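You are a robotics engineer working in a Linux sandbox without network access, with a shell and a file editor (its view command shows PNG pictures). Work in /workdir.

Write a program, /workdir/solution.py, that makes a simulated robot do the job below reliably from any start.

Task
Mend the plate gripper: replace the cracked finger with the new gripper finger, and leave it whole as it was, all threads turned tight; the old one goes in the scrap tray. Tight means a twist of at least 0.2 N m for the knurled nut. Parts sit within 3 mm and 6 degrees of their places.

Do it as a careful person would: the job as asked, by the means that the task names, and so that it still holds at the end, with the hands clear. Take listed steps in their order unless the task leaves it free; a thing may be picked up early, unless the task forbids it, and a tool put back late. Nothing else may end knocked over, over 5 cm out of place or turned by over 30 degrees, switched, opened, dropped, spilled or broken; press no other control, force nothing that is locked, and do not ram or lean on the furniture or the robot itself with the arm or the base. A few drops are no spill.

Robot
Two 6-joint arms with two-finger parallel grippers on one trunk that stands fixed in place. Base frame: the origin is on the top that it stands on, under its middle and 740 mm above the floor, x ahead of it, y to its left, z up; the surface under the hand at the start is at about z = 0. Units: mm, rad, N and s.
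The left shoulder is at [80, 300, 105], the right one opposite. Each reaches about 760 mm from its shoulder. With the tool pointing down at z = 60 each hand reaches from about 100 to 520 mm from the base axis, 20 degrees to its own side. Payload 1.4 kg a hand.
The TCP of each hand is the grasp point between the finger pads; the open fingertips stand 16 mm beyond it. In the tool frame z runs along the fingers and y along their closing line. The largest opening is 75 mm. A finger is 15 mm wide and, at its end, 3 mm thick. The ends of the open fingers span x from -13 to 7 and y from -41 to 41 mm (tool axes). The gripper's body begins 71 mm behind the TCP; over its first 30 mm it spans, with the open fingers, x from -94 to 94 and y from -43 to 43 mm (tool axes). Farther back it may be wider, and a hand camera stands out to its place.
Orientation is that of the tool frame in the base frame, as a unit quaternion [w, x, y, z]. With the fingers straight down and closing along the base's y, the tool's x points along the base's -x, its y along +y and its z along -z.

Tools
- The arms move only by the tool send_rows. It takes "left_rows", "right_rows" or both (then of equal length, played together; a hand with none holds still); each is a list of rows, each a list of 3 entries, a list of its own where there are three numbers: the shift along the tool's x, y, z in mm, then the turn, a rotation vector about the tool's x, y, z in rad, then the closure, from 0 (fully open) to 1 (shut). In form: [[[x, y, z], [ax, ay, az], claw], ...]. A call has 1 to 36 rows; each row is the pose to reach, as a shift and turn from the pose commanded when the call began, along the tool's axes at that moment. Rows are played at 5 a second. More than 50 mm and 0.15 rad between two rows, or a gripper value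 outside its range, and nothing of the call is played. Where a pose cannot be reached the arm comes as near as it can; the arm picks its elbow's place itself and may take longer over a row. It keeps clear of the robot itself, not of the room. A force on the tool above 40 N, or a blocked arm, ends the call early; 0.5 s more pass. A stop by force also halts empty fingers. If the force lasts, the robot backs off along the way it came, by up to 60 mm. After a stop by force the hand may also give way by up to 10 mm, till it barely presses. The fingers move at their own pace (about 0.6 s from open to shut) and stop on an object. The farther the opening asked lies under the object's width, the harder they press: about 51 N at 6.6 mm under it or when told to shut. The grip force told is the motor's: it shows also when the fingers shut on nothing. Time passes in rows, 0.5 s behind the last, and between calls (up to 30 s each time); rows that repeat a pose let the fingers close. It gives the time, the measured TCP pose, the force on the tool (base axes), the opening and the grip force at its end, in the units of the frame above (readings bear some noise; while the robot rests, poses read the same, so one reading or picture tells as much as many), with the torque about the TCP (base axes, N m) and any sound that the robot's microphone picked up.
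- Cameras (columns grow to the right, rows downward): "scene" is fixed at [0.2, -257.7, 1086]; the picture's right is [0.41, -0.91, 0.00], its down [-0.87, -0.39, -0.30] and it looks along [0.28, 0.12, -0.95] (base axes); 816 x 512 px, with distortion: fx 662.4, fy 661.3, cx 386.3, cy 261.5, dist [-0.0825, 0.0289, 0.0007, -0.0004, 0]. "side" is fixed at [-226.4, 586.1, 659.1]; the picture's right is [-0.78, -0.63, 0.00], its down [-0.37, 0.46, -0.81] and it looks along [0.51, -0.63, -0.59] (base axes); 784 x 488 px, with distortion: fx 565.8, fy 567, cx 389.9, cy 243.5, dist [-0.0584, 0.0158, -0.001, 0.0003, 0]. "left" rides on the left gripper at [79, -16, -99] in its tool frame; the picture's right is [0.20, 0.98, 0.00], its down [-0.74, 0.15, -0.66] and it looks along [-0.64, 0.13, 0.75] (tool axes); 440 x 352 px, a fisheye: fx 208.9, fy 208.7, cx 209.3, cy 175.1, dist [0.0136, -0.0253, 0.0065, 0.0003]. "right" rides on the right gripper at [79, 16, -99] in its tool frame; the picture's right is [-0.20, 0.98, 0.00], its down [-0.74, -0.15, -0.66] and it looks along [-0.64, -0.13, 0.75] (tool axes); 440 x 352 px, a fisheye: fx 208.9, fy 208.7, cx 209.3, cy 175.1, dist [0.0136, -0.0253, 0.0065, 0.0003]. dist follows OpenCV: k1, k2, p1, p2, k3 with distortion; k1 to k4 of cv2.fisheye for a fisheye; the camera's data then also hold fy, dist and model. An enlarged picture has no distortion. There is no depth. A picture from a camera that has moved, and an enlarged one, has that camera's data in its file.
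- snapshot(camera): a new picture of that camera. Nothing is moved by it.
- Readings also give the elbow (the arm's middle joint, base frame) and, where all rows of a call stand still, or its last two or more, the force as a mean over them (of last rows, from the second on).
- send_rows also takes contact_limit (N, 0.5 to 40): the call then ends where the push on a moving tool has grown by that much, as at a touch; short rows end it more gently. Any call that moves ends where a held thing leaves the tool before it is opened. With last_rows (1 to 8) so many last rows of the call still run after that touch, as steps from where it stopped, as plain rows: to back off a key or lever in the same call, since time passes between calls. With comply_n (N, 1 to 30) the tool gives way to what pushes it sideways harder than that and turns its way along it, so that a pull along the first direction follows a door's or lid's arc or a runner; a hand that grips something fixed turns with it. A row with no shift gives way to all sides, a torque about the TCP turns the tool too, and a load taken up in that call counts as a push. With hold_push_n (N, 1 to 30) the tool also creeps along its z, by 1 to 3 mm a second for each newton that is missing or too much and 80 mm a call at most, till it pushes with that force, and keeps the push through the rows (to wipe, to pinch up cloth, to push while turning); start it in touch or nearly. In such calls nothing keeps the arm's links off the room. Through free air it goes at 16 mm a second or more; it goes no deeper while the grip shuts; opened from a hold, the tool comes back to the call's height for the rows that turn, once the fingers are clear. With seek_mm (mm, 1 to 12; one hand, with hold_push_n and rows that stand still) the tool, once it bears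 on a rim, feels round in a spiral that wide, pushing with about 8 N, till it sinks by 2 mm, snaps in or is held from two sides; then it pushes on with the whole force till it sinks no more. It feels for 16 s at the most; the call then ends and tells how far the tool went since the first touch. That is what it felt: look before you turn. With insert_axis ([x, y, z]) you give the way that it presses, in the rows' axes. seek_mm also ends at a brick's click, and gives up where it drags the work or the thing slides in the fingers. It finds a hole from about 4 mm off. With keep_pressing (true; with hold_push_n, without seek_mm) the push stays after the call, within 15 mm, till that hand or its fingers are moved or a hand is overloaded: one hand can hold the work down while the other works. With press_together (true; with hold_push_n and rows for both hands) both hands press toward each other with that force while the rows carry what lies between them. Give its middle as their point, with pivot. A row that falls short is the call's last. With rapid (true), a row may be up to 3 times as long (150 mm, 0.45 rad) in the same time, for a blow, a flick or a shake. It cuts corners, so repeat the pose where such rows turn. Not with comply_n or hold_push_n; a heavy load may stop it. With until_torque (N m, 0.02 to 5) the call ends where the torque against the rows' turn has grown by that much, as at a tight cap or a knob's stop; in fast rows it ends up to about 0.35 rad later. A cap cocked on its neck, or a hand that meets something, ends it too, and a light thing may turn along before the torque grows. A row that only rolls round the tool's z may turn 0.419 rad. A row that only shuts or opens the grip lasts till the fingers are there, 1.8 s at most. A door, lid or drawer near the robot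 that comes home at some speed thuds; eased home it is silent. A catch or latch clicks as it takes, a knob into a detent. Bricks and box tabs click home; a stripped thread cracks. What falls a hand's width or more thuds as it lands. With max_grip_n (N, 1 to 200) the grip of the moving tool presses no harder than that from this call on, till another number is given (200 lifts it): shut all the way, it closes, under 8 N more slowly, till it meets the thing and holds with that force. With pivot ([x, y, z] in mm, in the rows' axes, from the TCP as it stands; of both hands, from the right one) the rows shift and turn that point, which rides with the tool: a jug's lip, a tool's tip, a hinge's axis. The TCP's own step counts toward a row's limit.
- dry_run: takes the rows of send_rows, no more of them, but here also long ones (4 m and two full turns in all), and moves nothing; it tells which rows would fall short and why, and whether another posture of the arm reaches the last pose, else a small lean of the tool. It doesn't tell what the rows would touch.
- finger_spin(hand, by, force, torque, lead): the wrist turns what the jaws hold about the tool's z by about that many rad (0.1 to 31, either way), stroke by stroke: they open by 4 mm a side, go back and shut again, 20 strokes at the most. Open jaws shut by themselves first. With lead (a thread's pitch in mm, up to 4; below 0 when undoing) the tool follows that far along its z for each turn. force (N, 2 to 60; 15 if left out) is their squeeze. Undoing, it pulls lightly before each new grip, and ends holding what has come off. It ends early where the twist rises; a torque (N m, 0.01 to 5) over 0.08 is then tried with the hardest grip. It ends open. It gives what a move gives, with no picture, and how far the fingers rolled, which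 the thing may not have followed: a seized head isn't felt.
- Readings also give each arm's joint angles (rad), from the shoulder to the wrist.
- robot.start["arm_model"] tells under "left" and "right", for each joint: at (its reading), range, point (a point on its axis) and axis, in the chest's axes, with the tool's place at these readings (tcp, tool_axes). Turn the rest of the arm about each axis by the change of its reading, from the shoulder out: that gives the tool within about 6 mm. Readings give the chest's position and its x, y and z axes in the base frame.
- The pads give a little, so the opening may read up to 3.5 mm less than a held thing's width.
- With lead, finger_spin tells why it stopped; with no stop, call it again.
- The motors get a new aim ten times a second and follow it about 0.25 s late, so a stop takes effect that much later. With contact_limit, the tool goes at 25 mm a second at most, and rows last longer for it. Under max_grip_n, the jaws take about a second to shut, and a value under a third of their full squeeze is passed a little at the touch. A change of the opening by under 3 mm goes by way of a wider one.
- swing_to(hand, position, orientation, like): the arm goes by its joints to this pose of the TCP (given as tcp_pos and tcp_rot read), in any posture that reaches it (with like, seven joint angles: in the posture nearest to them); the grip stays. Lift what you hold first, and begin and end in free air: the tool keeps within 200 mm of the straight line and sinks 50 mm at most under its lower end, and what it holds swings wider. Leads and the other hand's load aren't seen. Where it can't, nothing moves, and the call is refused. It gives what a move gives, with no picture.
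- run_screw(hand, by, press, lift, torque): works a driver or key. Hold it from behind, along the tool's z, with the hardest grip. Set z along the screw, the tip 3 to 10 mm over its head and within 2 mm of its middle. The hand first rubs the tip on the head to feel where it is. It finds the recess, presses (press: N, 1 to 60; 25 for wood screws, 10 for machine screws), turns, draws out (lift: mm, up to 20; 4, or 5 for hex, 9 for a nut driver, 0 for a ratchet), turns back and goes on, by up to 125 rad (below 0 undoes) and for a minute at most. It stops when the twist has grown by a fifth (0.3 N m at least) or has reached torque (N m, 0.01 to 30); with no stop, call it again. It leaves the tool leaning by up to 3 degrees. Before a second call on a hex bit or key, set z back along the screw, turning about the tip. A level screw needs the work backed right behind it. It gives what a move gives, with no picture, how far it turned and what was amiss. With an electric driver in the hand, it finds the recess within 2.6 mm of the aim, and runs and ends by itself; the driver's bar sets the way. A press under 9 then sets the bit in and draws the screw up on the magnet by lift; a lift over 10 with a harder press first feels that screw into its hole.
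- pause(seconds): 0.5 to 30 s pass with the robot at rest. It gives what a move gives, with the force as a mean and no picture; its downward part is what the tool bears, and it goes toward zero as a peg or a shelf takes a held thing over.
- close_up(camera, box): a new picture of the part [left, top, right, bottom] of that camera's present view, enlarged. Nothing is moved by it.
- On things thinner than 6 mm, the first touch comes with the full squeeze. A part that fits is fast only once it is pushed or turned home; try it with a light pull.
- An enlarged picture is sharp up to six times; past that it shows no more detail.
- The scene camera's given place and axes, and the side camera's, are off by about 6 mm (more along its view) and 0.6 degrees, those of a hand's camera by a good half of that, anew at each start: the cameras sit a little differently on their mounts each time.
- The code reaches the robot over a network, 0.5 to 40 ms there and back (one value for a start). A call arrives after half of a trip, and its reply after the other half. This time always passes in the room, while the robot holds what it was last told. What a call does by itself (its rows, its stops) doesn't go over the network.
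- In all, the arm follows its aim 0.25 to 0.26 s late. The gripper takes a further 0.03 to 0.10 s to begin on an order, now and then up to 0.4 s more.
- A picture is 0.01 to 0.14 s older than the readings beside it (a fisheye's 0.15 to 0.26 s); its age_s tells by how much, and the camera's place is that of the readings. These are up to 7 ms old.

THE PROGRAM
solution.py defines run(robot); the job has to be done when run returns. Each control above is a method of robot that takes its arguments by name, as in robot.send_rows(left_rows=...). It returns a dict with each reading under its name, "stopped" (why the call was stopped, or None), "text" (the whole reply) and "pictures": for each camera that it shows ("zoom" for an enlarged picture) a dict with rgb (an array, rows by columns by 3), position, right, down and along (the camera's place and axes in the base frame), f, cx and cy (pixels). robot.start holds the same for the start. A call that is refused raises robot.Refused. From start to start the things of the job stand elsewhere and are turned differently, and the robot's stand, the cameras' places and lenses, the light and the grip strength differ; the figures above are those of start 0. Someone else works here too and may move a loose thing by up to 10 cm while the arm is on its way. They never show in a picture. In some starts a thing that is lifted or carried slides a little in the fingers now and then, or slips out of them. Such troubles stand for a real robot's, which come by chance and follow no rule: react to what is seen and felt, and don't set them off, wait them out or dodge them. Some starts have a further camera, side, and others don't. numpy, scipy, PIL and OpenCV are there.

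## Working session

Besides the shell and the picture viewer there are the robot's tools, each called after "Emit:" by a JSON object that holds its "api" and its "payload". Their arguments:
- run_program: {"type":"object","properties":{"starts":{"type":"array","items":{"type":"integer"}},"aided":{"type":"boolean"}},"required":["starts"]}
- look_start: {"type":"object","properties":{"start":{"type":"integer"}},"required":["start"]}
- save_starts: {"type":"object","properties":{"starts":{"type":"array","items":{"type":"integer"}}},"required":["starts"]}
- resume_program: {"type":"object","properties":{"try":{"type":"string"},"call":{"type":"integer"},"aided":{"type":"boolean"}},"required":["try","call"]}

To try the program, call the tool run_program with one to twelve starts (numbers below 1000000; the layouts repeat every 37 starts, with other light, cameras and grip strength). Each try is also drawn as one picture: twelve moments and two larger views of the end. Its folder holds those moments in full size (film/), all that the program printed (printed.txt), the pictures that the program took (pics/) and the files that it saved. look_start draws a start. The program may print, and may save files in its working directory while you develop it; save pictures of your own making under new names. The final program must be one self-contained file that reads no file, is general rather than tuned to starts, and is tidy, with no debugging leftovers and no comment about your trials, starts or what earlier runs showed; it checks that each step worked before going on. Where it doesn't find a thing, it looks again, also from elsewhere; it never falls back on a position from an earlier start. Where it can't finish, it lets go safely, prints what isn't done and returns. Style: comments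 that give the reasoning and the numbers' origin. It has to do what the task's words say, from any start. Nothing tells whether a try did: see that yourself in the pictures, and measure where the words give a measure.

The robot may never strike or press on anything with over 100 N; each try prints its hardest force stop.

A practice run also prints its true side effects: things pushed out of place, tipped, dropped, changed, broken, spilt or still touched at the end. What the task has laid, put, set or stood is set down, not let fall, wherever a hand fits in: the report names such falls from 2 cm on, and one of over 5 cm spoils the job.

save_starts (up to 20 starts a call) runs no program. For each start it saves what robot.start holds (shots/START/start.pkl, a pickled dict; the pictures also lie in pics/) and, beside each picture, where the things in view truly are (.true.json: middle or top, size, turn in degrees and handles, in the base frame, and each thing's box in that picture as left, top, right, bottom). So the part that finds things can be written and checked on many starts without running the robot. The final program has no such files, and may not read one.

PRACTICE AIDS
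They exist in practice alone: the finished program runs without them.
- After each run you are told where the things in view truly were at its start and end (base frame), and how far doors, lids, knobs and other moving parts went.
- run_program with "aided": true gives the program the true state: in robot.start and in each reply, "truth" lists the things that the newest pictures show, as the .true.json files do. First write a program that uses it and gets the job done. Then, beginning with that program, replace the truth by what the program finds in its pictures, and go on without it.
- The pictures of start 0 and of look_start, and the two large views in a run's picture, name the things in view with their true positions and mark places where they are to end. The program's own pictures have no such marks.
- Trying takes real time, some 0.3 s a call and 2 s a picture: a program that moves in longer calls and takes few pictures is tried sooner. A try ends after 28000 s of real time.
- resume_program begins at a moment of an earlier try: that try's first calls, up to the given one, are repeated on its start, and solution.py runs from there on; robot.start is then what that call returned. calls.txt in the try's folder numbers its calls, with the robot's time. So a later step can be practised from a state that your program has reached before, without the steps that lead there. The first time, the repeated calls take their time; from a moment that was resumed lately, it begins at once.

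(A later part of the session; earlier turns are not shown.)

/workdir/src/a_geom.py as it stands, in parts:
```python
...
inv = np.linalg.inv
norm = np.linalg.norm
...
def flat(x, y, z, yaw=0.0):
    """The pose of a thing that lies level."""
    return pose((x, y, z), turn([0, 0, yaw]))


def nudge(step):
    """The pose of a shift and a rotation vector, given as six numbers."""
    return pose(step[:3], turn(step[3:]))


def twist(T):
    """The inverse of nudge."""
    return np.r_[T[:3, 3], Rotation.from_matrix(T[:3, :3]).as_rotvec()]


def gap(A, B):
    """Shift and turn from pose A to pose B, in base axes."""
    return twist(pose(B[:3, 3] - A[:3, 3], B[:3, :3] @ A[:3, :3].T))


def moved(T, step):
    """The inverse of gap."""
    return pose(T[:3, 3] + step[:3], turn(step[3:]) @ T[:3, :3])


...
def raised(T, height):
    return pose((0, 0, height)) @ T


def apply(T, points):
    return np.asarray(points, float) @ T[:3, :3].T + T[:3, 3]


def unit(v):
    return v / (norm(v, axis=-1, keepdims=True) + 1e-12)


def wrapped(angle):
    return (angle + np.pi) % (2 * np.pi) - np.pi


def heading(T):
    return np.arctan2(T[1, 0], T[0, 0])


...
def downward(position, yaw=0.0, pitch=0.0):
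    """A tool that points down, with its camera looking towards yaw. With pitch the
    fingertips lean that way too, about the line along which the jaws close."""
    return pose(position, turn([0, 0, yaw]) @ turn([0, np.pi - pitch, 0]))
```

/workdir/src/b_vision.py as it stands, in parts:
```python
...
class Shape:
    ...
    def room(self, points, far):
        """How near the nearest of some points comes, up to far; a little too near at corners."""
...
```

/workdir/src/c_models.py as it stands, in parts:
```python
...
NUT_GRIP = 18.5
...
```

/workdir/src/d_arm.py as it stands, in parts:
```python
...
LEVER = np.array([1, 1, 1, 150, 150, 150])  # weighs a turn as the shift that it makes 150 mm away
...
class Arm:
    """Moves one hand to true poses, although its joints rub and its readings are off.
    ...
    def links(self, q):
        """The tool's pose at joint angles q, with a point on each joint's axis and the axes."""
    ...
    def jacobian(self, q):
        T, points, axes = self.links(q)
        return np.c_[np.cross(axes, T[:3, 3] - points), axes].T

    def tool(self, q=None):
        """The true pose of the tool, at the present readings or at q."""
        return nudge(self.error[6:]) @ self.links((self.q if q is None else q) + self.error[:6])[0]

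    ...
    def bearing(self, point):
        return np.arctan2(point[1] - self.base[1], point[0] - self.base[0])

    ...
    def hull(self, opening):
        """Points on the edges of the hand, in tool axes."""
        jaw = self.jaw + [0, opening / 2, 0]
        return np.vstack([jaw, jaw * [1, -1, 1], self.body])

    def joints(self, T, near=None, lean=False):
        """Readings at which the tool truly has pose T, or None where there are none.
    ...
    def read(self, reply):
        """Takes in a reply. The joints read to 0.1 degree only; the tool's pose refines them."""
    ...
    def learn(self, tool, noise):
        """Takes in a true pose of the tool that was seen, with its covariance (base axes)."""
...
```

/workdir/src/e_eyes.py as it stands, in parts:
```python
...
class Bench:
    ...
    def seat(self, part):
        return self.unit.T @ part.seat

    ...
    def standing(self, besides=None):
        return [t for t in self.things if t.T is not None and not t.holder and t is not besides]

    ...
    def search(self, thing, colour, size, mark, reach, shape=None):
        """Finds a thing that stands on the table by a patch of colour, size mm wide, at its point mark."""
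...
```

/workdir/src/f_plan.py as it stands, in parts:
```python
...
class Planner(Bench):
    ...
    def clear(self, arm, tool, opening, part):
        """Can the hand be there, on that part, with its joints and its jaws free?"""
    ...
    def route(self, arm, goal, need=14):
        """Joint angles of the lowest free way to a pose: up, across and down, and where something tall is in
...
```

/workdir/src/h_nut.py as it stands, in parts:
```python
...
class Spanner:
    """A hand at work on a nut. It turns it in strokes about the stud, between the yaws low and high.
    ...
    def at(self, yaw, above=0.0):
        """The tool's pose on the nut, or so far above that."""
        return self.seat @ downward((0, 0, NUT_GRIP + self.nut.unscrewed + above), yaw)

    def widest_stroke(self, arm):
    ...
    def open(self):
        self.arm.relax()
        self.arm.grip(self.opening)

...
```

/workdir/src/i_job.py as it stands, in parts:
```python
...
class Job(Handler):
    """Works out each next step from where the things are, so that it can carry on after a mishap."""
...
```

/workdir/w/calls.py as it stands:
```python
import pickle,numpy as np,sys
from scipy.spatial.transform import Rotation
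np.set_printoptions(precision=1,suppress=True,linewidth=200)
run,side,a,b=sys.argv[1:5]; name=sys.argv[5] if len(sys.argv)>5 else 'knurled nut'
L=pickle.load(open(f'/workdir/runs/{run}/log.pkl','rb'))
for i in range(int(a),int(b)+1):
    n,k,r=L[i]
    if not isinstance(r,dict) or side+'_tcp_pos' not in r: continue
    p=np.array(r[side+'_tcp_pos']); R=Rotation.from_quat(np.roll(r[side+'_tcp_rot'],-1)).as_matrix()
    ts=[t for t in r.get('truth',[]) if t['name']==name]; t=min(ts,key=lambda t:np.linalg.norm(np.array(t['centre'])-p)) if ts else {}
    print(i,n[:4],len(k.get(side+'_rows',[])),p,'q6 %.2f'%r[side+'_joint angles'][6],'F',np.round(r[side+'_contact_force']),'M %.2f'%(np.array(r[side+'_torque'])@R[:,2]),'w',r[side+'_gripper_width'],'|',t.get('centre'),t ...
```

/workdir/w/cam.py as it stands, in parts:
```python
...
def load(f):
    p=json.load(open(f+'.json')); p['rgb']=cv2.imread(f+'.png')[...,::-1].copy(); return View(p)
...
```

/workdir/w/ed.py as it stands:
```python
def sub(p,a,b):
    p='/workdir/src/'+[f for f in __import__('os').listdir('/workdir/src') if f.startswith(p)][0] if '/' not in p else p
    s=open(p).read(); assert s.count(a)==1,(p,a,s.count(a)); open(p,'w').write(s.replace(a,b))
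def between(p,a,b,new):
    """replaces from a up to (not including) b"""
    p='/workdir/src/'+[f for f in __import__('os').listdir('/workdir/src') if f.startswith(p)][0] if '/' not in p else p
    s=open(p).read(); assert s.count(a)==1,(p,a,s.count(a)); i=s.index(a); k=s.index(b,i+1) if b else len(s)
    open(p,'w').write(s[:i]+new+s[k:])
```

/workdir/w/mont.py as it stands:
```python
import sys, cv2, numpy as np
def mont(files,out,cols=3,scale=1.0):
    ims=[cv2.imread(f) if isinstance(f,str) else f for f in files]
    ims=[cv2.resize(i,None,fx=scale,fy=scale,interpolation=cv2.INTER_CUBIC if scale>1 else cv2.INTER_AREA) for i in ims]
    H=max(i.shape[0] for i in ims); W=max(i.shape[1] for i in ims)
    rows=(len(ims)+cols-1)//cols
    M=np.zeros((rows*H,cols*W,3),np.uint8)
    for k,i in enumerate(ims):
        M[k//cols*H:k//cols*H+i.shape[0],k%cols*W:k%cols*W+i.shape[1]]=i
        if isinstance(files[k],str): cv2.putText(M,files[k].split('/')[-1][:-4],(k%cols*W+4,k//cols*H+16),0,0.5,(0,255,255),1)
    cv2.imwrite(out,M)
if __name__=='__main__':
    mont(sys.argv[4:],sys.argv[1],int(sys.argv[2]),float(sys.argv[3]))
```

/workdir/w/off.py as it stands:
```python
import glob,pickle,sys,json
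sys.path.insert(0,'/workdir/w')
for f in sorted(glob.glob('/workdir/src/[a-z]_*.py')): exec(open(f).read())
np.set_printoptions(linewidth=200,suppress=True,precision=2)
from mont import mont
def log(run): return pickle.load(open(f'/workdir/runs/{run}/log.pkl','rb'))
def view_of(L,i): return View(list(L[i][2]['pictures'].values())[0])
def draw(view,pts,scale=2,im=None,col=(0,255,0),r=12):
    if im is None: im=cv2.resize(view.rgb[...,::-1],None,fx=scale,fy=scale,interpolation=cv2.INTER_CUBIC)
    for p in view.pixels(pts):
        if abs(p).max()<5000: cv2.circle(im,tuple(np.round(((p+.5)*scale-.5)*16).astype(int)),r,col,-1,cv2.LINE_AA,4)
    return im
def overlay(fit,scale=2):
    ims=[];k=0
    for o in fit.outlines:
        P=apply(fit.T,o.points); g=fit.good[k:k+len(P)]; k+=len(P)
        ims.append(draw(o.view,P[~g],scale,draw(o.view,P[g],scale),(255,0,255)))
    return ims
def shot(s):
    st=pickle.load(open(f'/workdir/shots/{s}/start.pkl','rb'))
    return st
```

```bash
cd /workdir && awk '/t=470.8/{f=1} f{print}' runs/040_start39/trace.txt | head -14 | cut -c1-150; python3 w/calls.py 040_start39 left 296 312;  python3 w/calls.py 040_start39 right 296 312; python3 w/sm.py 040_start58 | tail -5 | cut -c1-300; awk '/t=705.3/{f=1} f{print}' runs/040_start58/trace.txt | grep -v "stops so" | head -16 | cut -c1-150;  python3 w/calls.py 040_start58 right 394 411
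```

```text
> do_up_nut  t=470.8
  widest_stroke right: [1.3 2.7]
  widest_stroke left: [-1.6  1. ]
!! Trouble ['the left hand has no free way'] in do_up_nut travel t 480.8
> review  t=480.8
   fit092 [324] confirm leaflet 1.00/109 d [-0.  -0.3  2.1] [-0.   0.7 -0. ]
   fit093 [325] confirm scrap tray 0.76/294 d [-0.2 -2.2  2. ] [-1.2 -0.1 -0.4]
   fit094 [326] confirm spares rest 0.90/180 d [-0.1 -0.1 -1.8] [-0.1 -0.  -0. ]
   fit095 [327] confirm cracked finger 0.98/315 d [-0. -2.  1.] [-0.9 -0.1  0. ]
> do_up_nut  t=480.8
  widest_stroke right: [1.3 2.7]
  widest_stroke left: [-1.6  1. ]
!! Trouble ['the left hand has no free way'] in do_up_nut travel t 484.8
> review  t=484.8
296 paus 0 [ 97.6 509.5 138.1] q6 0.02 F [ 0.  1. -1.] M 0.03 w 36.1 | [318.0, 108.0, 65.0] -90.0   
299 send 0 [ 97.6 509.5 138.1] q6 0.02 F [-0.  0. -1.] M 0.03 w 36.1 | [318.0, 108.0, 65.0] -90.0   
300 send 0 [ 97.6 509.5 138.2] q6 0.02 F [ 0.  0. -0.] M 0.03 w 36.1 | [318.0, 108.0, 65.0] -90.0   
301 paus 0 [ 97.6 509.5 138.2] q6 0.02 F [-1.  1. -0.] M 0.02 w 36.1 | [318.0, 108.0, 65.0] -90.0   
304 send 0 [ 97.6 509.5 138.2] q6 0.02 F [-0.  0.  0.] M 0.04 w 36.1 | [318.0, 108.0, 65.0] -90.0   
305 send 0 [ 97.6 509.5 138.2] q6 0.02 F [-0.  2. -0.] M 0.02 w 36.1 | [318.0, 108.0, 65.0] -90.0   
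306 send 0 [ 97.6 509.5 138.3] q6 0.02 F [ 0.  2. -1.] M 0.05 w 36.1 | [318.0, 108.0, 65.0] -90.0   
307 paus 0 [ 97.6 509.5 138.3] q6 0.02 F [-0.  1. -0.] M 0.02 w 36.1 | [318.0, 108.0, 65.0] -90.0   
310 send 0 [ 97.6 509.5 138.3] q6 0.02 F [ 0.  1. -1.] M 0.01 w 36.1 | [318.0, 108.0, 65.0] -90.0   
311 send 0 [ 97.6 509.5 138.3] q6 0.02 F [0. 1. 0.] M -0.00 w 36.1 | [318.0, 108.0, 65.0] -90.0   
312 send 0 [ 97.6 509.5 138.3] q6 0.02 F [ 0. -0. -0.] M 0.05 w 36.1 | [318.0, 108.0, 65.0] -90.0   
296 paus 0 [320.8 -20.2  95.9] q6 0.75 F [4. 4. 2.] M -0.08 w 25.5 | [319.0, -11.0, 83.0] 20.0   
299 send 3 [319.6 -19.   95.7] q6 0.75 F [6. 5. 3.] M -0.05 w 25.5 | [318.0, -10.0, 83.0] 20.0   
300 send 5 [319.1 -19.1  90.6] q6 0.75 F [8. 6. 6.] M -0.05 w 25.5 | [318.0, -10.0, 78.0] 20.0   
301 paus 0 [319.1 -19.1  90.6] q6 0.75 F [9. 5. 6.] M -0.07 w 25.5 | [318.0, -10.0, 78.0] 20.0   
304 send 4 [321.2 -15.6  94. ] q6 0.75 F [-7. -8. -4.] M -0.05 w 25.5 | [320.0, -6.0, 82.0] 20.0 1  
305 send 5 [320.5 -16.5  90.3] q6 0.75 F [8. 6. 7.] M -0.05 w 25.5 | [319.0, -7.0, 78.0] 20.0   
306 send 10 [319.6 -15.4  90.1] q6 0.74 F [4. 3. 3.] M -0.09 w 25.5 | [318.0, -6.0, 79.0] 20.0 1  
307 paus 0 [319.6 -15.3  90.1] q6 0.74 F [4. 2. 3.] M -0.08 w 25.5 | [318.0, -6.0, 79.0] 20.0 1  
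310 send 4 [320.8 -16.7  94.2] q6 0.75 F [-6. -6. -2.] M -0.08 w 25.5 | [318.0, -6.0, 82.0] 20.0 1  
311 send 5 [319.3 -17.8  85.9] q6 0.76 F [6. 6. 3.] M -0.09 w 25.5 | [317.0, -8.0, 74.0] 19.0   
312 send 10 [319.6 -17.8  83.5] q6 0.77 F [6. 5. 1.] M -0.01 w 25.5 | [318.0, -8.0, 71.0] 18.0   
put_on nut t=441.3 r lo[-0.2 0.9 5.3] se[-0.1 0.1 6.7]
do_up_nut  t=478.4 T0.06 h5.6 T0.05 h5.0 T-0.02 h4.5 T0.03 h3.9 T0.06 h3.3 T0.00 h2.7 T0.03 h2.1 T-0.01 h1.5 T0.00 h1.0 T0.01 h0.4 T0.43 h0.1 T0.44 h0.1 se[0.1 -0.0 0.7]
check_other_nut  t=705.3 T0.13 h0.0
review  t=726.2
stand_down  t=740.1 | Not done: the other nut is not known to be tight | t 740.1 | calls 417 cpu 141
> check_other_nut  t=705.3
  widest_stroke right: [-0.9  2.9]
  widest_stroke left: [-1.5  0.8]
   fit097 [397] locate  0.76/410 d [1.5 1.7 1.7] [-0.7 -1.2  0.4]
   fit098 [400] locate  0.69/491 d [ 0.3 -0.3  0.5] [-0.2 -0.4  0. ]
   fit099 [400] measure other knurled nut 0.77/70 d [ 0.  -0.3 -0.1] [-0.   0.3 24.3]
   fit100 [403] locate  0.69/344 d [ 0.  -0.7  0.4] [-0.3 -0.2 -0.2]
    swing to 2.63: yaw 2.65 h 0.0 dz -0.0 M -0.20 w 25.8
    swing to 2.32: yaw 2.35 h 0.0 dz 0.2 M -0.23 w 25.7
  tighten 0.35 0.40: 0.13 h0.0
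> review  t=726.2
   fit101 [414] confirm leaflet 1.00/56 d [ 0.1 -0.3 -0.1] [-1.   0.2 -0.2]
   fit102 [415] confirm scrap tray 0.72/283 d [3.3 4.7 2. ] [-0.  -1.9  0. ]
   fit103 [416] confirm spares rest 0.64/128 d [ 0.  -0.1 -0.4] [-0.2 -0.5 -0. ]
   fit104 [417] confirm cracked finger 0.93/169 d [-4.9  3.7 -2.2] [0.4 2.2 0.2]
> stand_down  t=740.1
394 send 3 [ 215.8 -159.2  108.7] q6 -1.36 F [-1.  0. -3.] M 0.04 w 44.1 | [218.0, -158.0, 65.0] 76.0   
395 send 12 [217.6 -45.1 101.9] q6 -1.65 F [-2. -5. -3.] M 0.07 w 44.1 | [218.0, -42.0, 65.0] -90.0   
396 paus 0 [217.6 -44.9 102. ] q6 -1.65 F [-1. -5. -3.] M 0.07 w 44.1 | [218.0, -42.0, 65.0] -90.0   
398 paus 0 [217.6 -44.8 102.1] q6 -1.65 F [-2. -5. -2.] M 0.10 w 44.1 | [218.0, -42.0, 65.0] -90.0   
401 send 5 [215.4 -42.2  78.5] q6 -1.64 F [1. 0. 4.] M -0.06 w 44.1 | [218.0, -42.0, 65.0] -90.0   
402 paus 0 [215.5 -42.1  78.4] q6 -1.64 F [2. 0. 3.] M -0.06 w 44.1 | [218.0, -42.0, 65.0] -90.0   
404 send 4 [214.3 -43.7  77.7] q6 -1.49 F [-2. -7. -2.] M -0.10 w 44.1 | [218.0, -42.0, 65.0] -90.0   
405 send 3 [214.4 -43.6  77.6] q6 -1.48 F [-3. -7.  1.] M -0.11 w 25.8 | [218.0, -42.0, 65.0] -90.0   
406 send 3 [213.7 -43.3  77.5] q6 -1.41 F [-0. -7. -0.] M -0.20 w 25.8 | [218.0, -42.0, 65.0] -94.0   
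407 send 5 [214.1 -44.2  77.3] q6 -1.11 F [-2. -6. -1.] M -0.23 w 25.7 | [218.0, -42.0, 65.0] -111.0   
408 send 1 [213.7 -44.   77.5] q6 -1.11 F [ 0. -1. -0.] M 0.05 w 25.8 | [218.0, -42.0, 65.0] -112.0   
409 send 3 [213.7 -44.   77.5] q6 -1.11 F [-1. -0. -0.] M 0.01 w 43.5 | [218.0, -42.0, 65.0] -112.0   
410 send 5 [213.8 -41.4 108.6] q6 -1.11 F [-0.  1. -3.] M 0.08 w 43.5 | [218.0, -42.0, 65.0] -112.0   
411 send 6 [214.5 -41.3 137.7] q6 -1.11 F [-0. -1. -5.] M 0.02 w 43.5 | [218.0, -42.0, 65.0] -112.0   
```

```bash
cd /workdir && python3 - <<'E'
import pickle,numpy as np,glob,re
from scipy.spatial.transform import Rotation
for d in sorted(glob.glob('runs/034_*'))+sorted(glob.glob('runs/040_*')):
    tr=open(d+'/trace.txt').read()
    m=re.search(r'> check_other_nut  t=([\d.]+)',tr)
    if not m: continue
    t0=float(m[1]); L=pickle.load(open(d+'/log.pkl','rb')); out=[]; prev=None
    for i,(n,k,r) in enumerate(L):
        if n!='send_rows' or not isinstance(r,dict) or r['clock']<=t0: continue
        side='left' if 'left_rows' in k else 'right'
        R=Rotation.from_quat(np.roll(r[side+'_tcp_rot'],-1)).as_matrix(); M=np.array(r[side+'_torque'])@R[:,2]
        p=np.array(r[side+'_tcp_pos']); ts=[t for t in r.get('truth',[]) if t['name']=='knurled nut']
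        t=min(ts,key=lambda t:np.linalg.norm(np.array(t['centre'])-p)) if ts else {}
        cur='%.2f@%s'%(M,t.get('yaw'))
        if k[side+'_rows'][-1][2]>0.99:
            if not out: out.append(side[0]+' open '+prev+' |')
            out.append(cur+'(%d)'%np.linalg.norm(r[side+'_contact_force']))
        prev=cur
    print(d[5:],' '.join(out))
E
```

```text
034_start1 r open -0.09@-90.0 | -0.15@-90.0(9) -0.25@-95.0(11) -0.39@-111.0(10) -0.08@-111.0(1)
034_start21 r open -0.08@-90.0 | -0.08@-90.0(6) -0.20@-95.0(7) -0.39@-111.0(7) -0.00@-111.0(0)
034_start22 r open -0.09@-90.0 | -0.09@-90.0(4) -0.22@-94.0(8) -0.40@-110.0(7) -0.05@-111.0(2)
034_start24 l open -0.04@-90.0 | -0.05@-90.0(6) -0.22@-94.0(7) -0.37@-110.0(7) -0.37@-112.0(8) 0.00@-112.0(1)
034_start3 l open -0.10@45.0 | -0.15@45.0(8) -0.24@40.0(6) -0.22@24.0(9) 0.03@23.0(0)
034_start36 r open -0.04@-90.0 | -0.05@-90.0(5) -0.18@-95.0(8) -0.38@-111.0(8) -0.05@-111.0(3)
034_start4 r open -0.08@-90.0 | -0.06@-90.0(9) -0.22@-94.0(9) -0.41@-111.0(11) -0.07@-111.0(2)
034_start6 r open -0.08@-90.0 | -0.16@-90.0(11) -0.23@-95.0(12) -0.39@-111.0(8) -0.05@-111.0(1)
040_start40 l open -0.04@45.0 | -0.14@45.0(7) -0.21@41.0(8) -0.36@24.0(9) 0.02@24.0(1)
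040_start43 r open -0.11@-90.0 | -0.08@-90.0(6) -0.26@-95.0(10) -0.38@-111.0(12) -0.01@-111.0(2)
040_start48 l open -0.08@-90.0 | -0.13@-90.0(6) -0.23@-94.0(8) -0.40@-111.0(7) -0.02@-111.0(0)
040_start55 r open -0.11@-90.0 | -0.04@-90.0(1) -0.21@-90.0(8) -0.39@-111.0(10) -0.43@-113.0(1) -0.19@-113.0(8)
040_start58 r open -0.10@-90.0 | -0.11@-90.0(7) -0.20@-94.0(7) -0.23@-111.0(6) 0.05@-112.0(0)
040_start59 r open -0.10@-90.0 | -0.13@-90.0(9) -0.24@-94.0(8) -0.43@-111.0(7) -0.05@-111.0(3)
040_start64 l open -0.07@-90.0 | -0.06@-90.0(5) -0.20@-95.0(8) -0.37@-111.0(8) -0.08@-111.0(1)
040_start65 l open -0.09@-90.0 | -0.12@-90.0(6) -0.22@-95.0(5) -0.40@-111.0(7) -0.01@-111.0(0)
040_start72 l open -0.07@-90.0 | -0.10@-90.0(6) -0.18@-95.0(7) -0.37@-111.0(8) -0.11@-111.0(0)
040_start73 r open -0.08@-90.0 | -0.16@-90.0(7) -0.17@-95.0(8) -0.40@-111.0(8) -0.05@-111.0(1)
```

```bash
cd /workdir && cat > w/rp.py <<'E'
# rebuild a Job's beliefs at a logged picture call
exec(open('/workdir/w/off.py').read())
def state(run,i):
    L=log(run)
    while '_things' not in (L[i][2] if isinstance(L[i][2],dict) else {}): i-=1
    class R: start=L[0][2]
    j=Job(R()); r=L[i][2]
    for t,(n,T) in zip(j.things,r['_things']): t.T=T
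    for a,(T,eye,o) in zip(j.arms,r['_arms']):
        k=i
        while not(isinstance(L[k][2],dict) and a.side+'_tcp_pos' in L[k][2]): k-=1
        a.read(L[k][2]); a.eye=eye; a.error[6:]=twist(T@inv(a.tool())); a.calibrated=True
    return j,L
E
cat > /tmp/t.py <<'E'
exec(open('/workdir/w/rp.py').read())
j,L=state('040_start39',324)
for t in j.things: print(t.name,twist(inv(j.unit.T)@t.T))
arm=j.arms[0]; seat=j.seat(j.nut)
for yaw in arm.bearing(seat[:3,3])-heading(seat)+np.arange(-2,2,.2):
    T=seat@downward((0,0,NUT_GRIP),yaw); pts=apply(T,arm.hull(43.8))
    print('%.1f'%yaw,j.clear(arm,T,43.8,j.nut),j.clear(arm,raised(T,12),43.8,j.nut),arm.joints(T),[(t.name[:6],round(t.shape.room(apply(inv(t.T),pts),50)-t.margin,1)) for t in j.standing(j.nut) if t.shape.room(apply(inv(t.T),pts),50)-t.margin<6])
E
python3 /tmp/t.py
```

```text
plate gripper [-0.  0.  0.  0.  0.  0.]
other knurled nut [ -0. 116.  57.   0.   0.   0.]
robot [-325.45    5.34    0.      0.      0.     -0.01]
leaflet [ 275.57 -207.82    0.      0.      0.     -0.11]
scrap tray [-20.04 284.03  -0.3    0.01   0.    -0.3 ]
spares rest [-73.95 -96.9    0.     0.     0.    -0.2 ]
knurled nut [ 0.04 -0.   63.   -0.    0.    0.01]
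clamp [-0.26  0.15 48.43 -0.   -0.01 -0.01]
cracked finger [ 40.52 266.54   4.47  -0.01   0.    -0.29]
new finger [-0.08 -0.19 36.68  0.01 -0.01  0.  ]
-1.2 False False [0.74 0.46 1.36 1.31 1.5  1.91] [('plate ', np.float64(5.6)), ('clamp', np.float64(3.2))]
-1.0 True True [0.74 0.5  1.31 1.32 1.5  1.7 ] [('clamp', np.float64(3.3))]
-0.8 True True [0.74 0.54 1.25 1.35 1.5  1.5 ] [('clamp', np.float64(3.6))]
-0.6 True True [0.74 0.58 1.19 1.37 1.5  1.31] [('clamp', np.float64(3.7))]
-0.4 True True [0.75 0.62 1.13 1.39 1.5  1.11] [('clamp', np.float64(6.0))]
-0.2 True True [0.76 0.65 1.07 1.41 1.5  0.92] []
0.0 True False [0.77 0.69 1.01 1.44 1.5  0.74] []
0.2 True False [0.79 0.72 0.96 1.46 1.5  0.55] []
0.4 True False [0.81 0.74 0.91 1.48 1.5  0.37] [('clamp', np.float64(4.7))]
0.6 False False [0.83 0.75 0.89 1.49 1.5  0.19] [('clamp', np.float64(3.6))]
0.8 False False [0.84 0.76 0.87 1.49 1.5  0.01] [('clamp', np.float64(3.4))]
1.0 False False [ 0.86  0.76  0.88  1.49  1.5  -0.17] [('clamp', np.float64(3.3))]
1.2 False False [ 0.88  0.74  0.9   1.48  1.5  -0.35] [('plate ', np.float64(5.6)), ('clamp', np.float64(3.3))]
1.4 True False [ 0.9   0.72  0.94  1.47  1.5  -0.54] [('plate ', np.float64(5.4)), ('clamp', np.float64(3.3))]
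1.6 True False [ 0.92  0.69  0.99  1.45  1.5  -0.72] [('plate ', np.float64(5.2)), ('clamp', np.float64(3.3))]
1.8 True True [ 0.93  0.66  1.04  1.42  1.5  -0.91] [('plate ', np.float64(5.2)), ('clamp', np.float64(3.3))]
2.0 True True [ 0.94  0.62  1.1   1.4   1.5  -1.09] [('clamp', np.float64(3.3))]
2.2 True True [ 0.95  0.58  1.17  1.38  1.5  -1.29] [('clamp', np.float64(3.2))]
2.4 True True [ 0.95  0.54  1.23  1.35  1.5  -1.48] [('clamp', np.float64(3.2))]
2.6 True True [ 0.95  0.5   1.29  1.33  1.5  -1.68] [('clamp', np.float64(4.3))]
```

```bash
cd /workdir && python3 w/calls.py 040_start39 left 318 338; cat > /tmp/t.py <<'E'
exec(open('/workdir/w/rp.py').read())
j,L=state('040_start39',324)
arm=j.arms[1]; s=Spanner(j,j.nut); print(s.arm.side,s.low,s.high,arm.q,arm.tool()[:3,3]); s.nut.unscrewed=6.2
arm.opening=43.8
for yaw in (-1.6,-1.5,-1.4,s.low,s.high):
    goal=s.at(yaw,25); print(yaw,goal[:3,3],arm.joints(goal),arm.joints(goal,lean=True), j.route(arm,goal) is not None, j.route(arm,goal,3) is not None)
    for h in (110,130,150,180):
        q=arm.joints(raised(goal,h-goal[2,3]),arm.joints(goal,lean=True),True); 
        if q is None: print('  ',h,None); continue
        pts=apply(arm.tool(q),arm.hull(43.8))
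        print('  ',h,q,[(t.name[:6],round(t.shape.room(apply(inv(t.T),pts),50)-t.margin,1)) for t in j.standing() if t.shape.room(apply(inv(t.T),pts),50)-t.margin<20])
E
python3 /tmp/t.py
```

```text
318 send 0 [ 97.6 509.6 138.1] q6 0.02 F [-0.  1. -0.] M 0.04 w 36.1 | [318.0, 108.0, 65.0] -90.0   
319 paus 0 [ 97.6 509.6 138.1] q6 0.02 F [ 0.  1. -0.] M 0.04 w 36.1 | [318.0, 108.0, 65.0] -90.0   
322 send 0 [ 97.6 509.6 138.2] q6 0.02 F [-1.  0.  0.] M 0.05 w 36.1 | [318.0, 108.0, 65.0] -90.0   
323 send 3 [ 97.4 509.6 138.2] q6 0.02 F [-1.  1.  0.] M 0.06 w 44.4 | [318.0, 108.0, 65.0] -90.0   
328 send 3 [ 97.4 509.5 138.2] q6 0.02 F [-0.  1.  0.] M 0.04 w 44.4 | [318.0, 108.0, 65.0] -90.0   
333 send 3 [ 97.4 509.5 138.3] q6 0.02 F [-0.  1.  0.] M 0.03 w 44.4 | [318.0, 108.0, 65.0] -90.0   
338 send 3 [ 97.4 509.5 138.3] q6 0.02 F [0. 1. 1.] M 0.04 w 44.4 | [318.0, 108.0, 65.0] -90.0   
right -1.0673463005503705 -0.06734630055036972 [-1.39 -0.05  1.82  1.38  1.57  0.02] [ 94.94 518.65 136.66]
-1.6 [325.48  -2.16 106.7 ] None None False False
   110 None
   130 None
   150 None
   180 None
-1.5 [325.48  -2.16 106.7 ] None [ 0.81  0.24  1.59  0.84  1.32 -0.61] True True
   110 [ 0.91  0.42  1.3   1.14  1.56 -0.58] [('knurle', np.float64(13.5))]
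   130 [ 0.85  0.22  1.52  0.91  1.41 -0.6 ] []
   150 [ 0.91  0.44  1.1   1.3   1.57 -0.58] []
   180 None
-1.4 [325.48  -2.16 106.7 ] None None False False
   110 None
   130 None
   150 None
   180 None
-1.0673463005503705 [325.48  -2.16 106.7 ] None None False False
   110 None
   130 None
   150 None
   180 None
-0.06734630055036972 [325.48  -2.16 106.7 ] None None False False
   110 None
   130 [0.75 0.36 1.32 1.12 1.49 0.71] []
   150 [0.76 0.45 1.09 1.33 1.52 0.71] []
   180 [0.75 0.33 1.17 1.23 1.49 0.71] []
```

```bash
cd /workdir && cat > w/rp.py <<'E'
# rebuild a Job's beliefs at a logged picture call
exec(open('/workdir/w/off.py').read())
def state(run,i):
    L=log(run); C=[c for c in pickle.load(open(f'/workdir/runs/{run}/cal.pkl','rb')) if c[0]=='see']; last=i
    while '_things' not in (L[i][2] if isinstance(L[i][2],dict) else {}): i-=1
    class R: start=L[0][2]
    j=Job(R()); r=L[i][2]
    for t,(n,T) in zip(j.things,r['_things']): t.T=T
    for a,(T,eye,o) in zip(j.arms,r['_arms']):
        def at(k):
            while not(isinstance(L[k][2],dict) and a.side+'_tcp_pos' in L[k][2]): k-=1
            a.read(L[k][2])
        at(i); q=a.q; a.eye=eye
        for c in C:
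            a.q=q
            if norm(gap(a.tool(),T))<1e-6: break
            if c[1]==a.side: a.q=c[2]; a.learn(c[3],c[4]); a.calibrated=True
        at(last)
    return j,L
E
python3 /tmp/t.py
```

```text
left -1.5600367912214912 1.0399632087785111 [-1.39 -0.05  1.82  1.38  1.57  0.02] [ 94.94 518.65 136.66]
-1.6 [325.48  -2.16 106.7 ] None None False False
   110 None
   130 None
   150 None
   180 None
-1.5 [325.48  -2.16 106.7 ] None None False False
   110 None
   130 [ 0.88  0.27  1.51  0.99  1.45 -0.59] []
   150 None
   180 None
-1.4 [325.48  -2.16 106.7 ] None None False False
   110 None
   130 [ 0.88  0.3   1.46  1.03  1.49 -0.49] []
   150 None
   180 None
-1.5600367912214912 [325.48  -2.16 106.7 ] None None False False
   110 None
   130 None
   150 None
   180 None
1.0399632087785111 [325.48  -2.16 106.7 ] [0.74 0.47 1.31 1.39 1.54 1.8 ] [0.63 0.26 1.7  0.97 1.26 1.72] True True
   110 [0.74 0.43 1.36 1.33 1.53 1.8 ] [('knurle', np.float64(16.4))]
   130 [0.69 0.22 1.62 1.06 1.41 1.76] []
   150 [0.68 0.19 1.61 1.07 1.39 1.76] []
   180 [0.73 0.38 1.16 1.5  1.51 1.79] []
```

```bash
cd /workdir && cat > /tmp/t2.py <<'E'
exec(open('/workdir/w/rp.py').read())
import time
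j,L=state('040_start39',324); arm=j.arms[1]
old=Arm.joints
def new(self, T, near=None, lean=False, nfev=30, W=3, method='trf'):
    if near is None:
        bearing = self.bearing(T[:3, 3])
        near = np.r_[bearing, self.zero[1:5], wrapped(bearing - heading(T) + np.pi)]
    goal = inv(nudge(self.error[6:])) @ T
    weight = np.array([1, 1, 1, W, W, 150]) if lean else LEVER
    def off(q): return gap(goal, self.links(q + self.error[:6])[0])
    def slope(q):
        J = self.jacobian(q + self.error[:6]); r=off(q)[3:]
        J[3:] -= np.cross(r, J[3:], axis=0) / 2 - np.cross(r,np.cross(r, J[3:], axis=0),axis=0)/12
        return weight[:, None] * J
    fit = least_squares(lambda q: weight * off(q), np.clip(near, self.low + 1e-6, self.high - 1e-6), slope,
                        bounds=(self.low, self.high), xtol=1e-4, ftol=1e-3, max_nfev=nfev,method=method)
    return fit.x if norm(fit.fun) < (W/2 if lean else 0.3) else None
def new2(self,T,near=None,lean=False):
    # tilt and yaw split
    return new(self,T,near,lean,W=10)
rng=np.random.default_rng(0); P=[flat(*arm.base,rng.uniform(-1.5,1.5))@downward((rng.uniform(200,560),0,rng.uniform(20,190)),rng.uniform(-1.9,1.9),rng.choice([0,0,.25,.5])) for _ in range(300)]
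for name,f in (('old',old),('new',new),('new100',lambda *a:new(*a,nfev=200)),('W10',new2),('W20',lambda *a:new(*a,W=20)),('dogbox',lambda *a:new(*a,W=10,method='dogbox'))):
  for lean in (False,True):
    t=time.time(); R=[f(arm,T,None,lean) for T in P]; ok=[q is not None for q in R]
    G=np.array([np.abs(gap(T,arm.tool(q))) for q,T in zip(R,P) if q is not None])
    print(name,lean,sum(ok),'%.1f ms'%((time.time()-t)/.3),'mean tilt %.3f'%norm(G[:,3:5],axis=1).mean(),'max pos %.2f'%G[:,:3].max())
E
python3 /tmp/t2.py
```

```text
old False 127 8.6 ms mean tilt 0.000 max pos 0.00
old True 131 19.8 ms mean tilt 0.176 max pos 0.57
new False 127 13.6 ms mean tilt 0.000 max pos 0.00
new True 180 25.2 ms mean tilt 0.135 max pos 0.52
new100 False 127 8.9 ms mean tilt 0.000 max pos 0.00
new100 True 197 25.1 ms mean tilt 0.055 max pos 0.02
W10 False 127 9.2 ms mean tilt 0.000 max pos 0.00
W10 True 198 16.4 ms mean tilt 0.055 max pos 1.16
W20 False 127 10.5 ms mean tilt 0.000 max pos 0.00
W20 True 198 15.8 ms mean tilt 0.054 max pos 0.66
dogbox False 121 11.6 ms mean tilt 0.000 max pos 0.01
dogbox True 181 15.7 ms mean tilt 0.051 max pos 0.34
```

```bash
cd /workdir && cat > /tmp/e3.py <<'E'
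exec(open('/workdir/w/ed.py').read())
between('d_','        weight = np.array([1, 1, 1, 3, 3, 150]) if lean else LEVER','    def between(self','''        weight = np.array([1, 1, 1, 10, 10, 150]) if lean else LEVER

        def off(q):
            return gap(goal, self.links(q + self.error[:6])[0])

        def slope(q):
            J = self.jacobian(q + self.error[:6])
            J[3:] -= np.cross(off(q)[3:], J[3:], axis=0) / 2  # turns don't simply add while some tilt is left
            return weight[:, None] * J

        fit = least_squares(lambda q: weight * off(q), np.clip(near, self.low + 1e-6, self.high - 1e-6), slope,
                            bounds=(self.low, self.high), xtol=1e-4, ftol=1e-3, max_nfev=40)
        return fit.x if norm(fit.fun) < (5 if lean else 0.3) else None

''')
between('h_','    def widest_stroke(self, arm):','        run = max(runs','''    def widest_stroke(self, arm):
        runs, bearing = [[]], arm.bearing(self.seat[:3, 3])
        lean = 0.035 * np.r_[0, 0, 0, np.sin(bearing), -np.cos(bearing), 0]  # so much does no harm, and adds reach
        for yaw in bearing - heading(self.seat) + np.arange(-2, 2, 0.1):
            tools = [moved(self.seat @ downward((0, 0, NUT_GRIP + height), yaw), lean) for height in (0, 12)]
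            if all(self.handler.clear(arm, tool, self.opening, self.nut) for tool in tools):
                runs[-1].append(yaw)
            else:
                runs.append([])
''')
E
python3 /tmp/e3.py; python3 /tmp/t2.py | head -2; python3 /tmp/t.py | head -3; python3 w/calls.py 040_start58 right 226 242 "finger clamp"; python3 w/calls.py 040_start58 right 194 206 "gripper finger"; python3 - <<'E'
import pickle,numpy as np
np.set_printoptions(precision=2,suppress=True,linewidth=200)
L=pickle.load(open('/workdir/runs/040_start58/log.pkl','rb'))
n,k,r=L[234]; print(np.array([a+b for a,b,c in k['right_rows']]),r['right_joint angles'])
E
awk '/t=400.2/{f=1} f{print}' runs/040_start58/trace.txt | grep -v "stops so" | head -30 | cut -c1-150
```

```text
old False 127 7.9 ms mean tilt 0.000 max pos 0.00
old True 199 11.9 ms mean tilt 0.054 max pos 0.17
right -1.0673463005503705 2.732653699449633 [-1.39 -0.05  1.82  1.38  1.57  0.02] [ 94.94 518.65 136.66]
-1.6 [325.48  -2.16 106.7 ] None None False False
   110 None
226 paus 0 [ 203.3 -155.7   90.3] q6 0.72 F [-1. -0.  2.] M 0.06 w 25.1 | [206.0, -159.0, 78.0] -91.0 2  
229 send 3 [ 205.6 -155.4   90.1] q6 0.72 F [6. 3. 2.] M 0.04 w 25.1 | [208.0, -159.0, 77.0] -91.0 1  
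230 send 5 [ 203.5 -154.2   77.3] q6 0.72 F [ 1. -0.  3.] M 0.02 w 25.1 | [207.0, -158.0, 65.0] -91.0 2  
231 paus 0 [ 203.4 -154.1   77.2] q6 0.72 F [ 1. -1.  2.] M 0.03 w 25.1 | [207.0, -158.0, 65.0] -91.0 2  
234 send 7 [ 203.5 -154.1   64.7] q6 0.72 F [ 0. -0.  1.] M -0.03 w 25.1 | [207.0, -158.0, 52.0] -91.0 1 row 7  force on t
235 swin 0 [ 203.5 -154.2   64.8] q6 0.72 F [ 1. -0.  1.] M 0.02 w 25.1 | [207.0, -158.0, 52.0] -91.0 1  
236 paus 0 [ 203.5 -154.2   64.8] q6 0.72 F [ 0. -1.  0.] M -0.04 w 25.1 | [207.0, -158.0, 52.0] -91.0 1  
239 send 1 [ 203.5 -154.2   64.8] q6 0.72 F [ 1. -1.  0.] M 0.01 w 25.1 | [207.0, -158.0, 52.0] -91.0 1  
240 send 3 [ 203.6 -154.3   64.8] q6 0.72 F [ 0.  1. -0.] M 0.00 w 42.8 | [207.0, -158.0, 52.0] -91.0   
241 send 5 [ 203.9 -154.9   96.5] q6 0.72 F [ 0.  0. -4.] M 0.01 w 42.8 | [207.0, -158.0, 52.0] -91.0   
242 paus 0 [ 203.6 -155.1   96.7] q6 0.72 F [-1. -1. -3.] M 0.05 w 42.8 | [207.0, -158.0, 52.0] -91.0   
194 send 3 [ 157.2 -156.6   82.4] q6 0.82 F [2. 4. 1.] M 0.05 w 17.6 | [156.0, -158.0, 77.0] -90.0 1  
195 send 5 [ 157.5 -156.5   71.8] q6 0.82 F [-1.  2.  3.] M 0.06 w 17.6 | [156.0, -158.0, 67.0] -90.0 1  
196 paus 0 [ 157.5 -156.6   71.7] q6 0.82 F [-1.  2.  3.] M 0.01 w 17.6 | [156.0, -158.0, 67.0] -90.0 1  
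199 send 10 [ 157.  -156.1   46.8] q6 0.82 F [ 1.  2. 11.] M 0.14 w 17.9 | [156.0, -158.0, 42.0] -90.0   
200 paus 0 [ 157.  -156.1   46.8] q6 0.82 F [ 1.  2. 12.] M 0.12 w 18.0 | [156.0, -158.0, 42.0] -90.0   
203 send 1 [ 156.7 -155.9   47.3] q6 0.82 F [0. 0. 0.] M -0.01 w 18.0 | [156.0, -158.0, 42.0] -90.0   
204 send 3 [ 156.8 -156.    47.3] q6 0.82 F [ 0. -0.  1.] M -0.02 w 35.9 | [156.0, -158.0, 42.0] -90.0   
205 send 5 [ 157.8 -156.3   77.7] q6 0.82 F [ 0.  0. -4.] M 0.06 w 35.9 | [156.0, -158.0, 42.0] -90.0   
206 paus 0 [ 157.5 -156.6   77.9] q6 0.82 F [ 0.  1. -4.] M -0.00 w 35.9 | [156.0, -158.0, 42.0] -90.0   
[[-2.07 -2.44  3.63  0.02 -0.    0.01]
 [-2.11 -2.47  7.18  0.02 -0.01  0.01]
 [-2.14 -2.51 10.73  0.02 -0.01  0.01]
 [-2.18 -2.54 14.28  0.02 -0.01  0.01]
 [-2.21 -2.58 17.83  0.02 -0.01  0.01]
 [-2.24 -2.62 21.38  0.02 -0.02  0.01]
 [-2.24 -2.62 21.38  0.02 -0.02  0.01]] [0.642, -0.112, 0.0, 2.175, 1.079, 1.56, 0.721]
> put_on clamp t=400.2
  plan clamp  0.00: ('right', 'final', array([ 225., -166.,   47.]), 0, 'grip', array([-11. ,   0. ,  16.2,   0. ,   3.1,   0. ]))
> pick right clamp  t=400.2
   fit063 [212] measure clamp 0.93/122 d [ 0.7  0.1 -0.5] [ 0.2  0.  -0. ]
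   fit064 [220] measure clamp 0.88/112 d [0.8 0.  0.1] [ 0.6 -0.7  0.1]
> insert right clamp  t=416.6
   fit065 [224] locate  0.83/618 d [-1.1 -0.  -0.1] [-0.4  0.3  0.1]
   fit066 [224] measure clamp 0.88/112 d [ 0.2 -0.1 -0.4] [-0.3 -0.  -0. ]
   fit067 [228] locate  0.81/549 d [ 1.   0.3 -0.4] [-0.2 -0.1  0.2]
   fit068 [228] measure clamp 0.80/102 d [-0.2  0.1  0.2] [0.  0.2 0.1]
   fit069 [233] locate  0.81/558 d [-0.7  0.8 -0.1] [ 0.1  0.2 -0. ]
   fit070 [233] measure clamp 0.76/97 d [ 0.  -0.  -0.1] [0.  0.1 0.2]
   fit071 [233] measure clamp 0.78/98 d [ 0.2 -0.  -0.3] [ 0.1 -0.1  0.2]
  lower right clamp  70.00 63.00 66.50: (True, 't', 430.6, array([-0.49, -0.08, 12.72, -0.  ,  0.01,  0.  ]), ([207.0, -158.0, 65.0], -91.0, 2))
   fit072 [238] locate  0.76/530 d [ 0.3 -0.4  0.3] [-0.  -0.1 -0. ]
   fit073 [238] measure clamp 0.90/89 d [-0.2 -0.1  0.7] [-0.5 -0.8 -0.6]
  lower right clamp  56.00 42.30 50.30: (True, 't', 436.0, array([-0.75,  0.01,  1.  , -0.01, -0.01, -0.01]), ([207.0, -158.0, 52.0], -91.0, 1))
   fit074 [244] locate  0.81/704 d [ 0.2 -0.6  0.6] [-0.4  0.1 -0.1]
   fit075 [244] measure clamp 0.88/98 d [-0.5 -0.1  0.9] [ 0.1 -0.7 -0.6]
  seated clamp 0.00: (np.True_, array([-0.53, -0.14,  0.85,  0.  , -0.01, -0.01]), ([207.0, -158.0, 52.0], -91.0, 0))
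> put_on knurled nut t=441.3
  plan knurled nut  0.00: ('right', 'final', array([ 225., -166.,   57.]), 0, 'grip', array([ 0. ,  0. , 18.5, -2.2,  2.2,  0. ]))
> pick right knurled nut  t=441.3
   fit076 [249] locate  0.62/341 d [-2.4  3.9 -0.6] [ 0.3 -0.3 -0.6]
   fit077 [249] measure knurled nut 0.67/69 d [ 1.8  2.3 -0.1] [-0.  -0.4 -1.1]
   fit078 [259] locate  0.59/282 d [ 1.6 -3.   1.4] [-0.5 -0.3  0.4]
   fit079 [259] measure knurled nut 0.60/56 d [0.1 1.7 0.2] [ 0.6 -0.1 -0.1]
> insert right knurled nut  t=458.4
   fit080 [263] locate  0.76/530 d [ 2.5 -0.8 -0.5] [ 0.6 -0.1 -0. ]
   fit081 [263] measure knurled nut 0.78/59 d [ 0.2 -0.3  0.1] [-0.5 -0.2  0. ]
```

```bash
cd /workdir && python3 w/mont.py /tmp/m.png 2 1.0 runs/040_start61/fit004.jpg runs/040_start61/pics/015_zoom.png >/dev/null; awk '/t=245.1/{f=1} f{print}' runs/040_start65/trace.txt | grep -v "confirm \(leaf\|scrap\|spares\|crack\)" | awk '/> scrap/{g=1} /t=378.6/{g=0} !g{print}' | head -52 | cut -c1-150
```

```text
> set_aside clamp t=245.1
  plan clamp  10.00: ('left', 'final', array([420., 169.,   0.]), -90, 'grip', array([-11. ,   0. ,  16.2,   0. ,   3.1,   0. ]))
> pick left clamp  t=245.1
   fit020 [123] calibrate_eye  0.99/145 d [-1.7  4.8  4.8] [-0.1  0.2 -0.1]
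   fit021 [126] locate  0.68/546 d [  2.4 -14.5   3.6] [-0.4 -0.3 -4.5]
   fit022 [131] locate  0.76/696 d [-0.  -1.5 -0. ] [-0.9  0.1  0.3]
   fit023 [131] measure clamp 0.88/96 d [-0.5  0.6  1.2] [ 0.1 -0.5  0.3]
   fit024 [138] locate  0.79/725 d [-0.4  0.4  1.2] [-0.2  0.1 -0.1]
   fit025 [138] measure clamp 0.87/105 d [-0.7  0.5 -0. ] [-0.2  0.   0.2]
> lay left clamp  t=274.5
!! Trouble ['the left hand has no free way'] in lay travel t 274.5
> review  t=274.5
   fit029 [144] confirm knurled nut 0.65/61 d [-1.2  0.2 -0.1] [0.1 0.  0.5]
   fit030 [145] confirm new finger 0.97/163 d [ 0.5 -0.1 -2.3] [-0.3  0.1 -0. ]
> set_aside clamp t=284.5
  plan clamp  10.00: ('left', 'final', array([242., 491.,   0.]), 80, 'grip', array([-9.9, -0.5, 15.1,  0. , -3.1, -0. ]))
> lay left clamp  t=284.5
   fit031 [148] measure clamp 0.85/110 d [ 0.6 -0.1 -0.7] [-0.3 -0.6 -0.5]
   fit032 [154] measure clamp 0.83/124 d [-2.   1.8  0.5] [ 0.7 -1.   0. ]
> put_on clamp t=378.6
  plan clamp  0.00: ('left', 'final', array([215.,  50.,  47.]), 0, 'grip', array([-11. ,   0. ,  16.2,   0. ,   3.1,   0. ]))
> pick left clamp  t=378.6
   fit065 [227] measure clamp 0.24/35 d [ 1.9 -9.1  0.5] [-0.1 -0.4  0.2]
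   fit066 [227] measure clamp 0.27/34 d [ 1.4 -7.9  1.5] [ 8.1 -0.2  5. ]
!! Lost ['clamp'] in pick expect t 388.6
> review  t=388.6
   fit070 [233] confirm knurled nut 0.69/65 d [0.1 0.1 0.1] [ 0.1 -0.   0.4]
   fit071 [235] hunt clamp 0.86/149 d [0. 0. 0.] [0. 0. 0.]
   fit072 [236] confirm clamp 0.86/149 d [-21.6  -0.2  -0.2] [   2.1   -0.6 -180. ]
   fit073 [237] confirm clamp 0.90/156 d [-22.1   0.    0.2] [ -1.4   0.6 179.9]
  find_part clamp : (True, (array([256., 480.,   5.]), array([  1.,   0., -99.])), ([260.0, 474.0, 5.0], -9.0, 0))
> put_on clamp t=393.9
  plan clamp  0.00: ('left', 'relay', array([291., 418.,   0.]), -9, 'grip', array([-11. ,   0. ,  16.2,  -2.2,   2.2,   0. ]))
> pick left clamp  t=393.9
   fit075 [242] measure clamp 0.84/139 d [ 1.5 -1.3  1.3] [-0.   0.1  0. ]
   fit076 [250] measure clamp 0.80/116 d [-0.2  0.4 -1. ] [ 0.8 -0.2  0.5]
   fit077 [250] measure clamp 0.78/111 d [-0.5  0.8 -1.5] [ 1.3 -1.6 -0.4]
> lay left clamp  t=414.9
   fit078 [253] measure clamp 0.89/129 d [ 0.1  0.  -0. ] [0.6 0.2 0. ]
   fit079 [259] measure clamp 0.87/143 d [-0.9 -2.9  0.9] [ 0.6  0.8 -0.6]
  plan clamp  0.00: ('left', 'final', array([215.,  50.,  47.]), 0, 'grip', array([-11. ,   0. ,  16.2,   0. ,   3.1,   0. ]))
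> pick left clamp  t=430.0
   fit080 [263] measure clamp 0.88/115 d [-1.5  1.7  0.6] [-0.3 -0.4 -0.5]
   fit081 [273] measure clamp 0.85/112 d [-0.5 -0.1 -0.7] [-1.1 -0.5 -0.3]
> insert left clamp  t=449.1
   fit082 [277] locate  0.83/761 d [-1.3 -1.7 -0.7] [-0.4  0.6 -0. ]
   fit083 [277] measure clamp 0.94/109 d [-0.3  0.4  0.4] [0.8 0.2 0.7]
   fit084 [281] locate  0.80/707 d [1.6 0.7 0.6] [-0.1  0.1  0.3]
   fit085 [281] measure clamp 0.87/101 d [ 0.1  0.  -0.4] [ 0.3  0.  -0.2]
   fit086 [286] locate  0.75/676 d [-1.7 -1.  -0.8] [ 0.1 -0.  -0.3]
   fit087 [286] measure clamp 0.80/101 d [ 0.3 -0.1 -0.4] [-0.4 -0.1 -0.4]
  lower left clamp  70.00 63.00 66.50: (True, 't', 465.0, array([ 0.08,  0.9 , 15.4 , -0.01,  0.  , -0.  ]), ([208.0, 42.0, 67.0], 90.0, 0))
```

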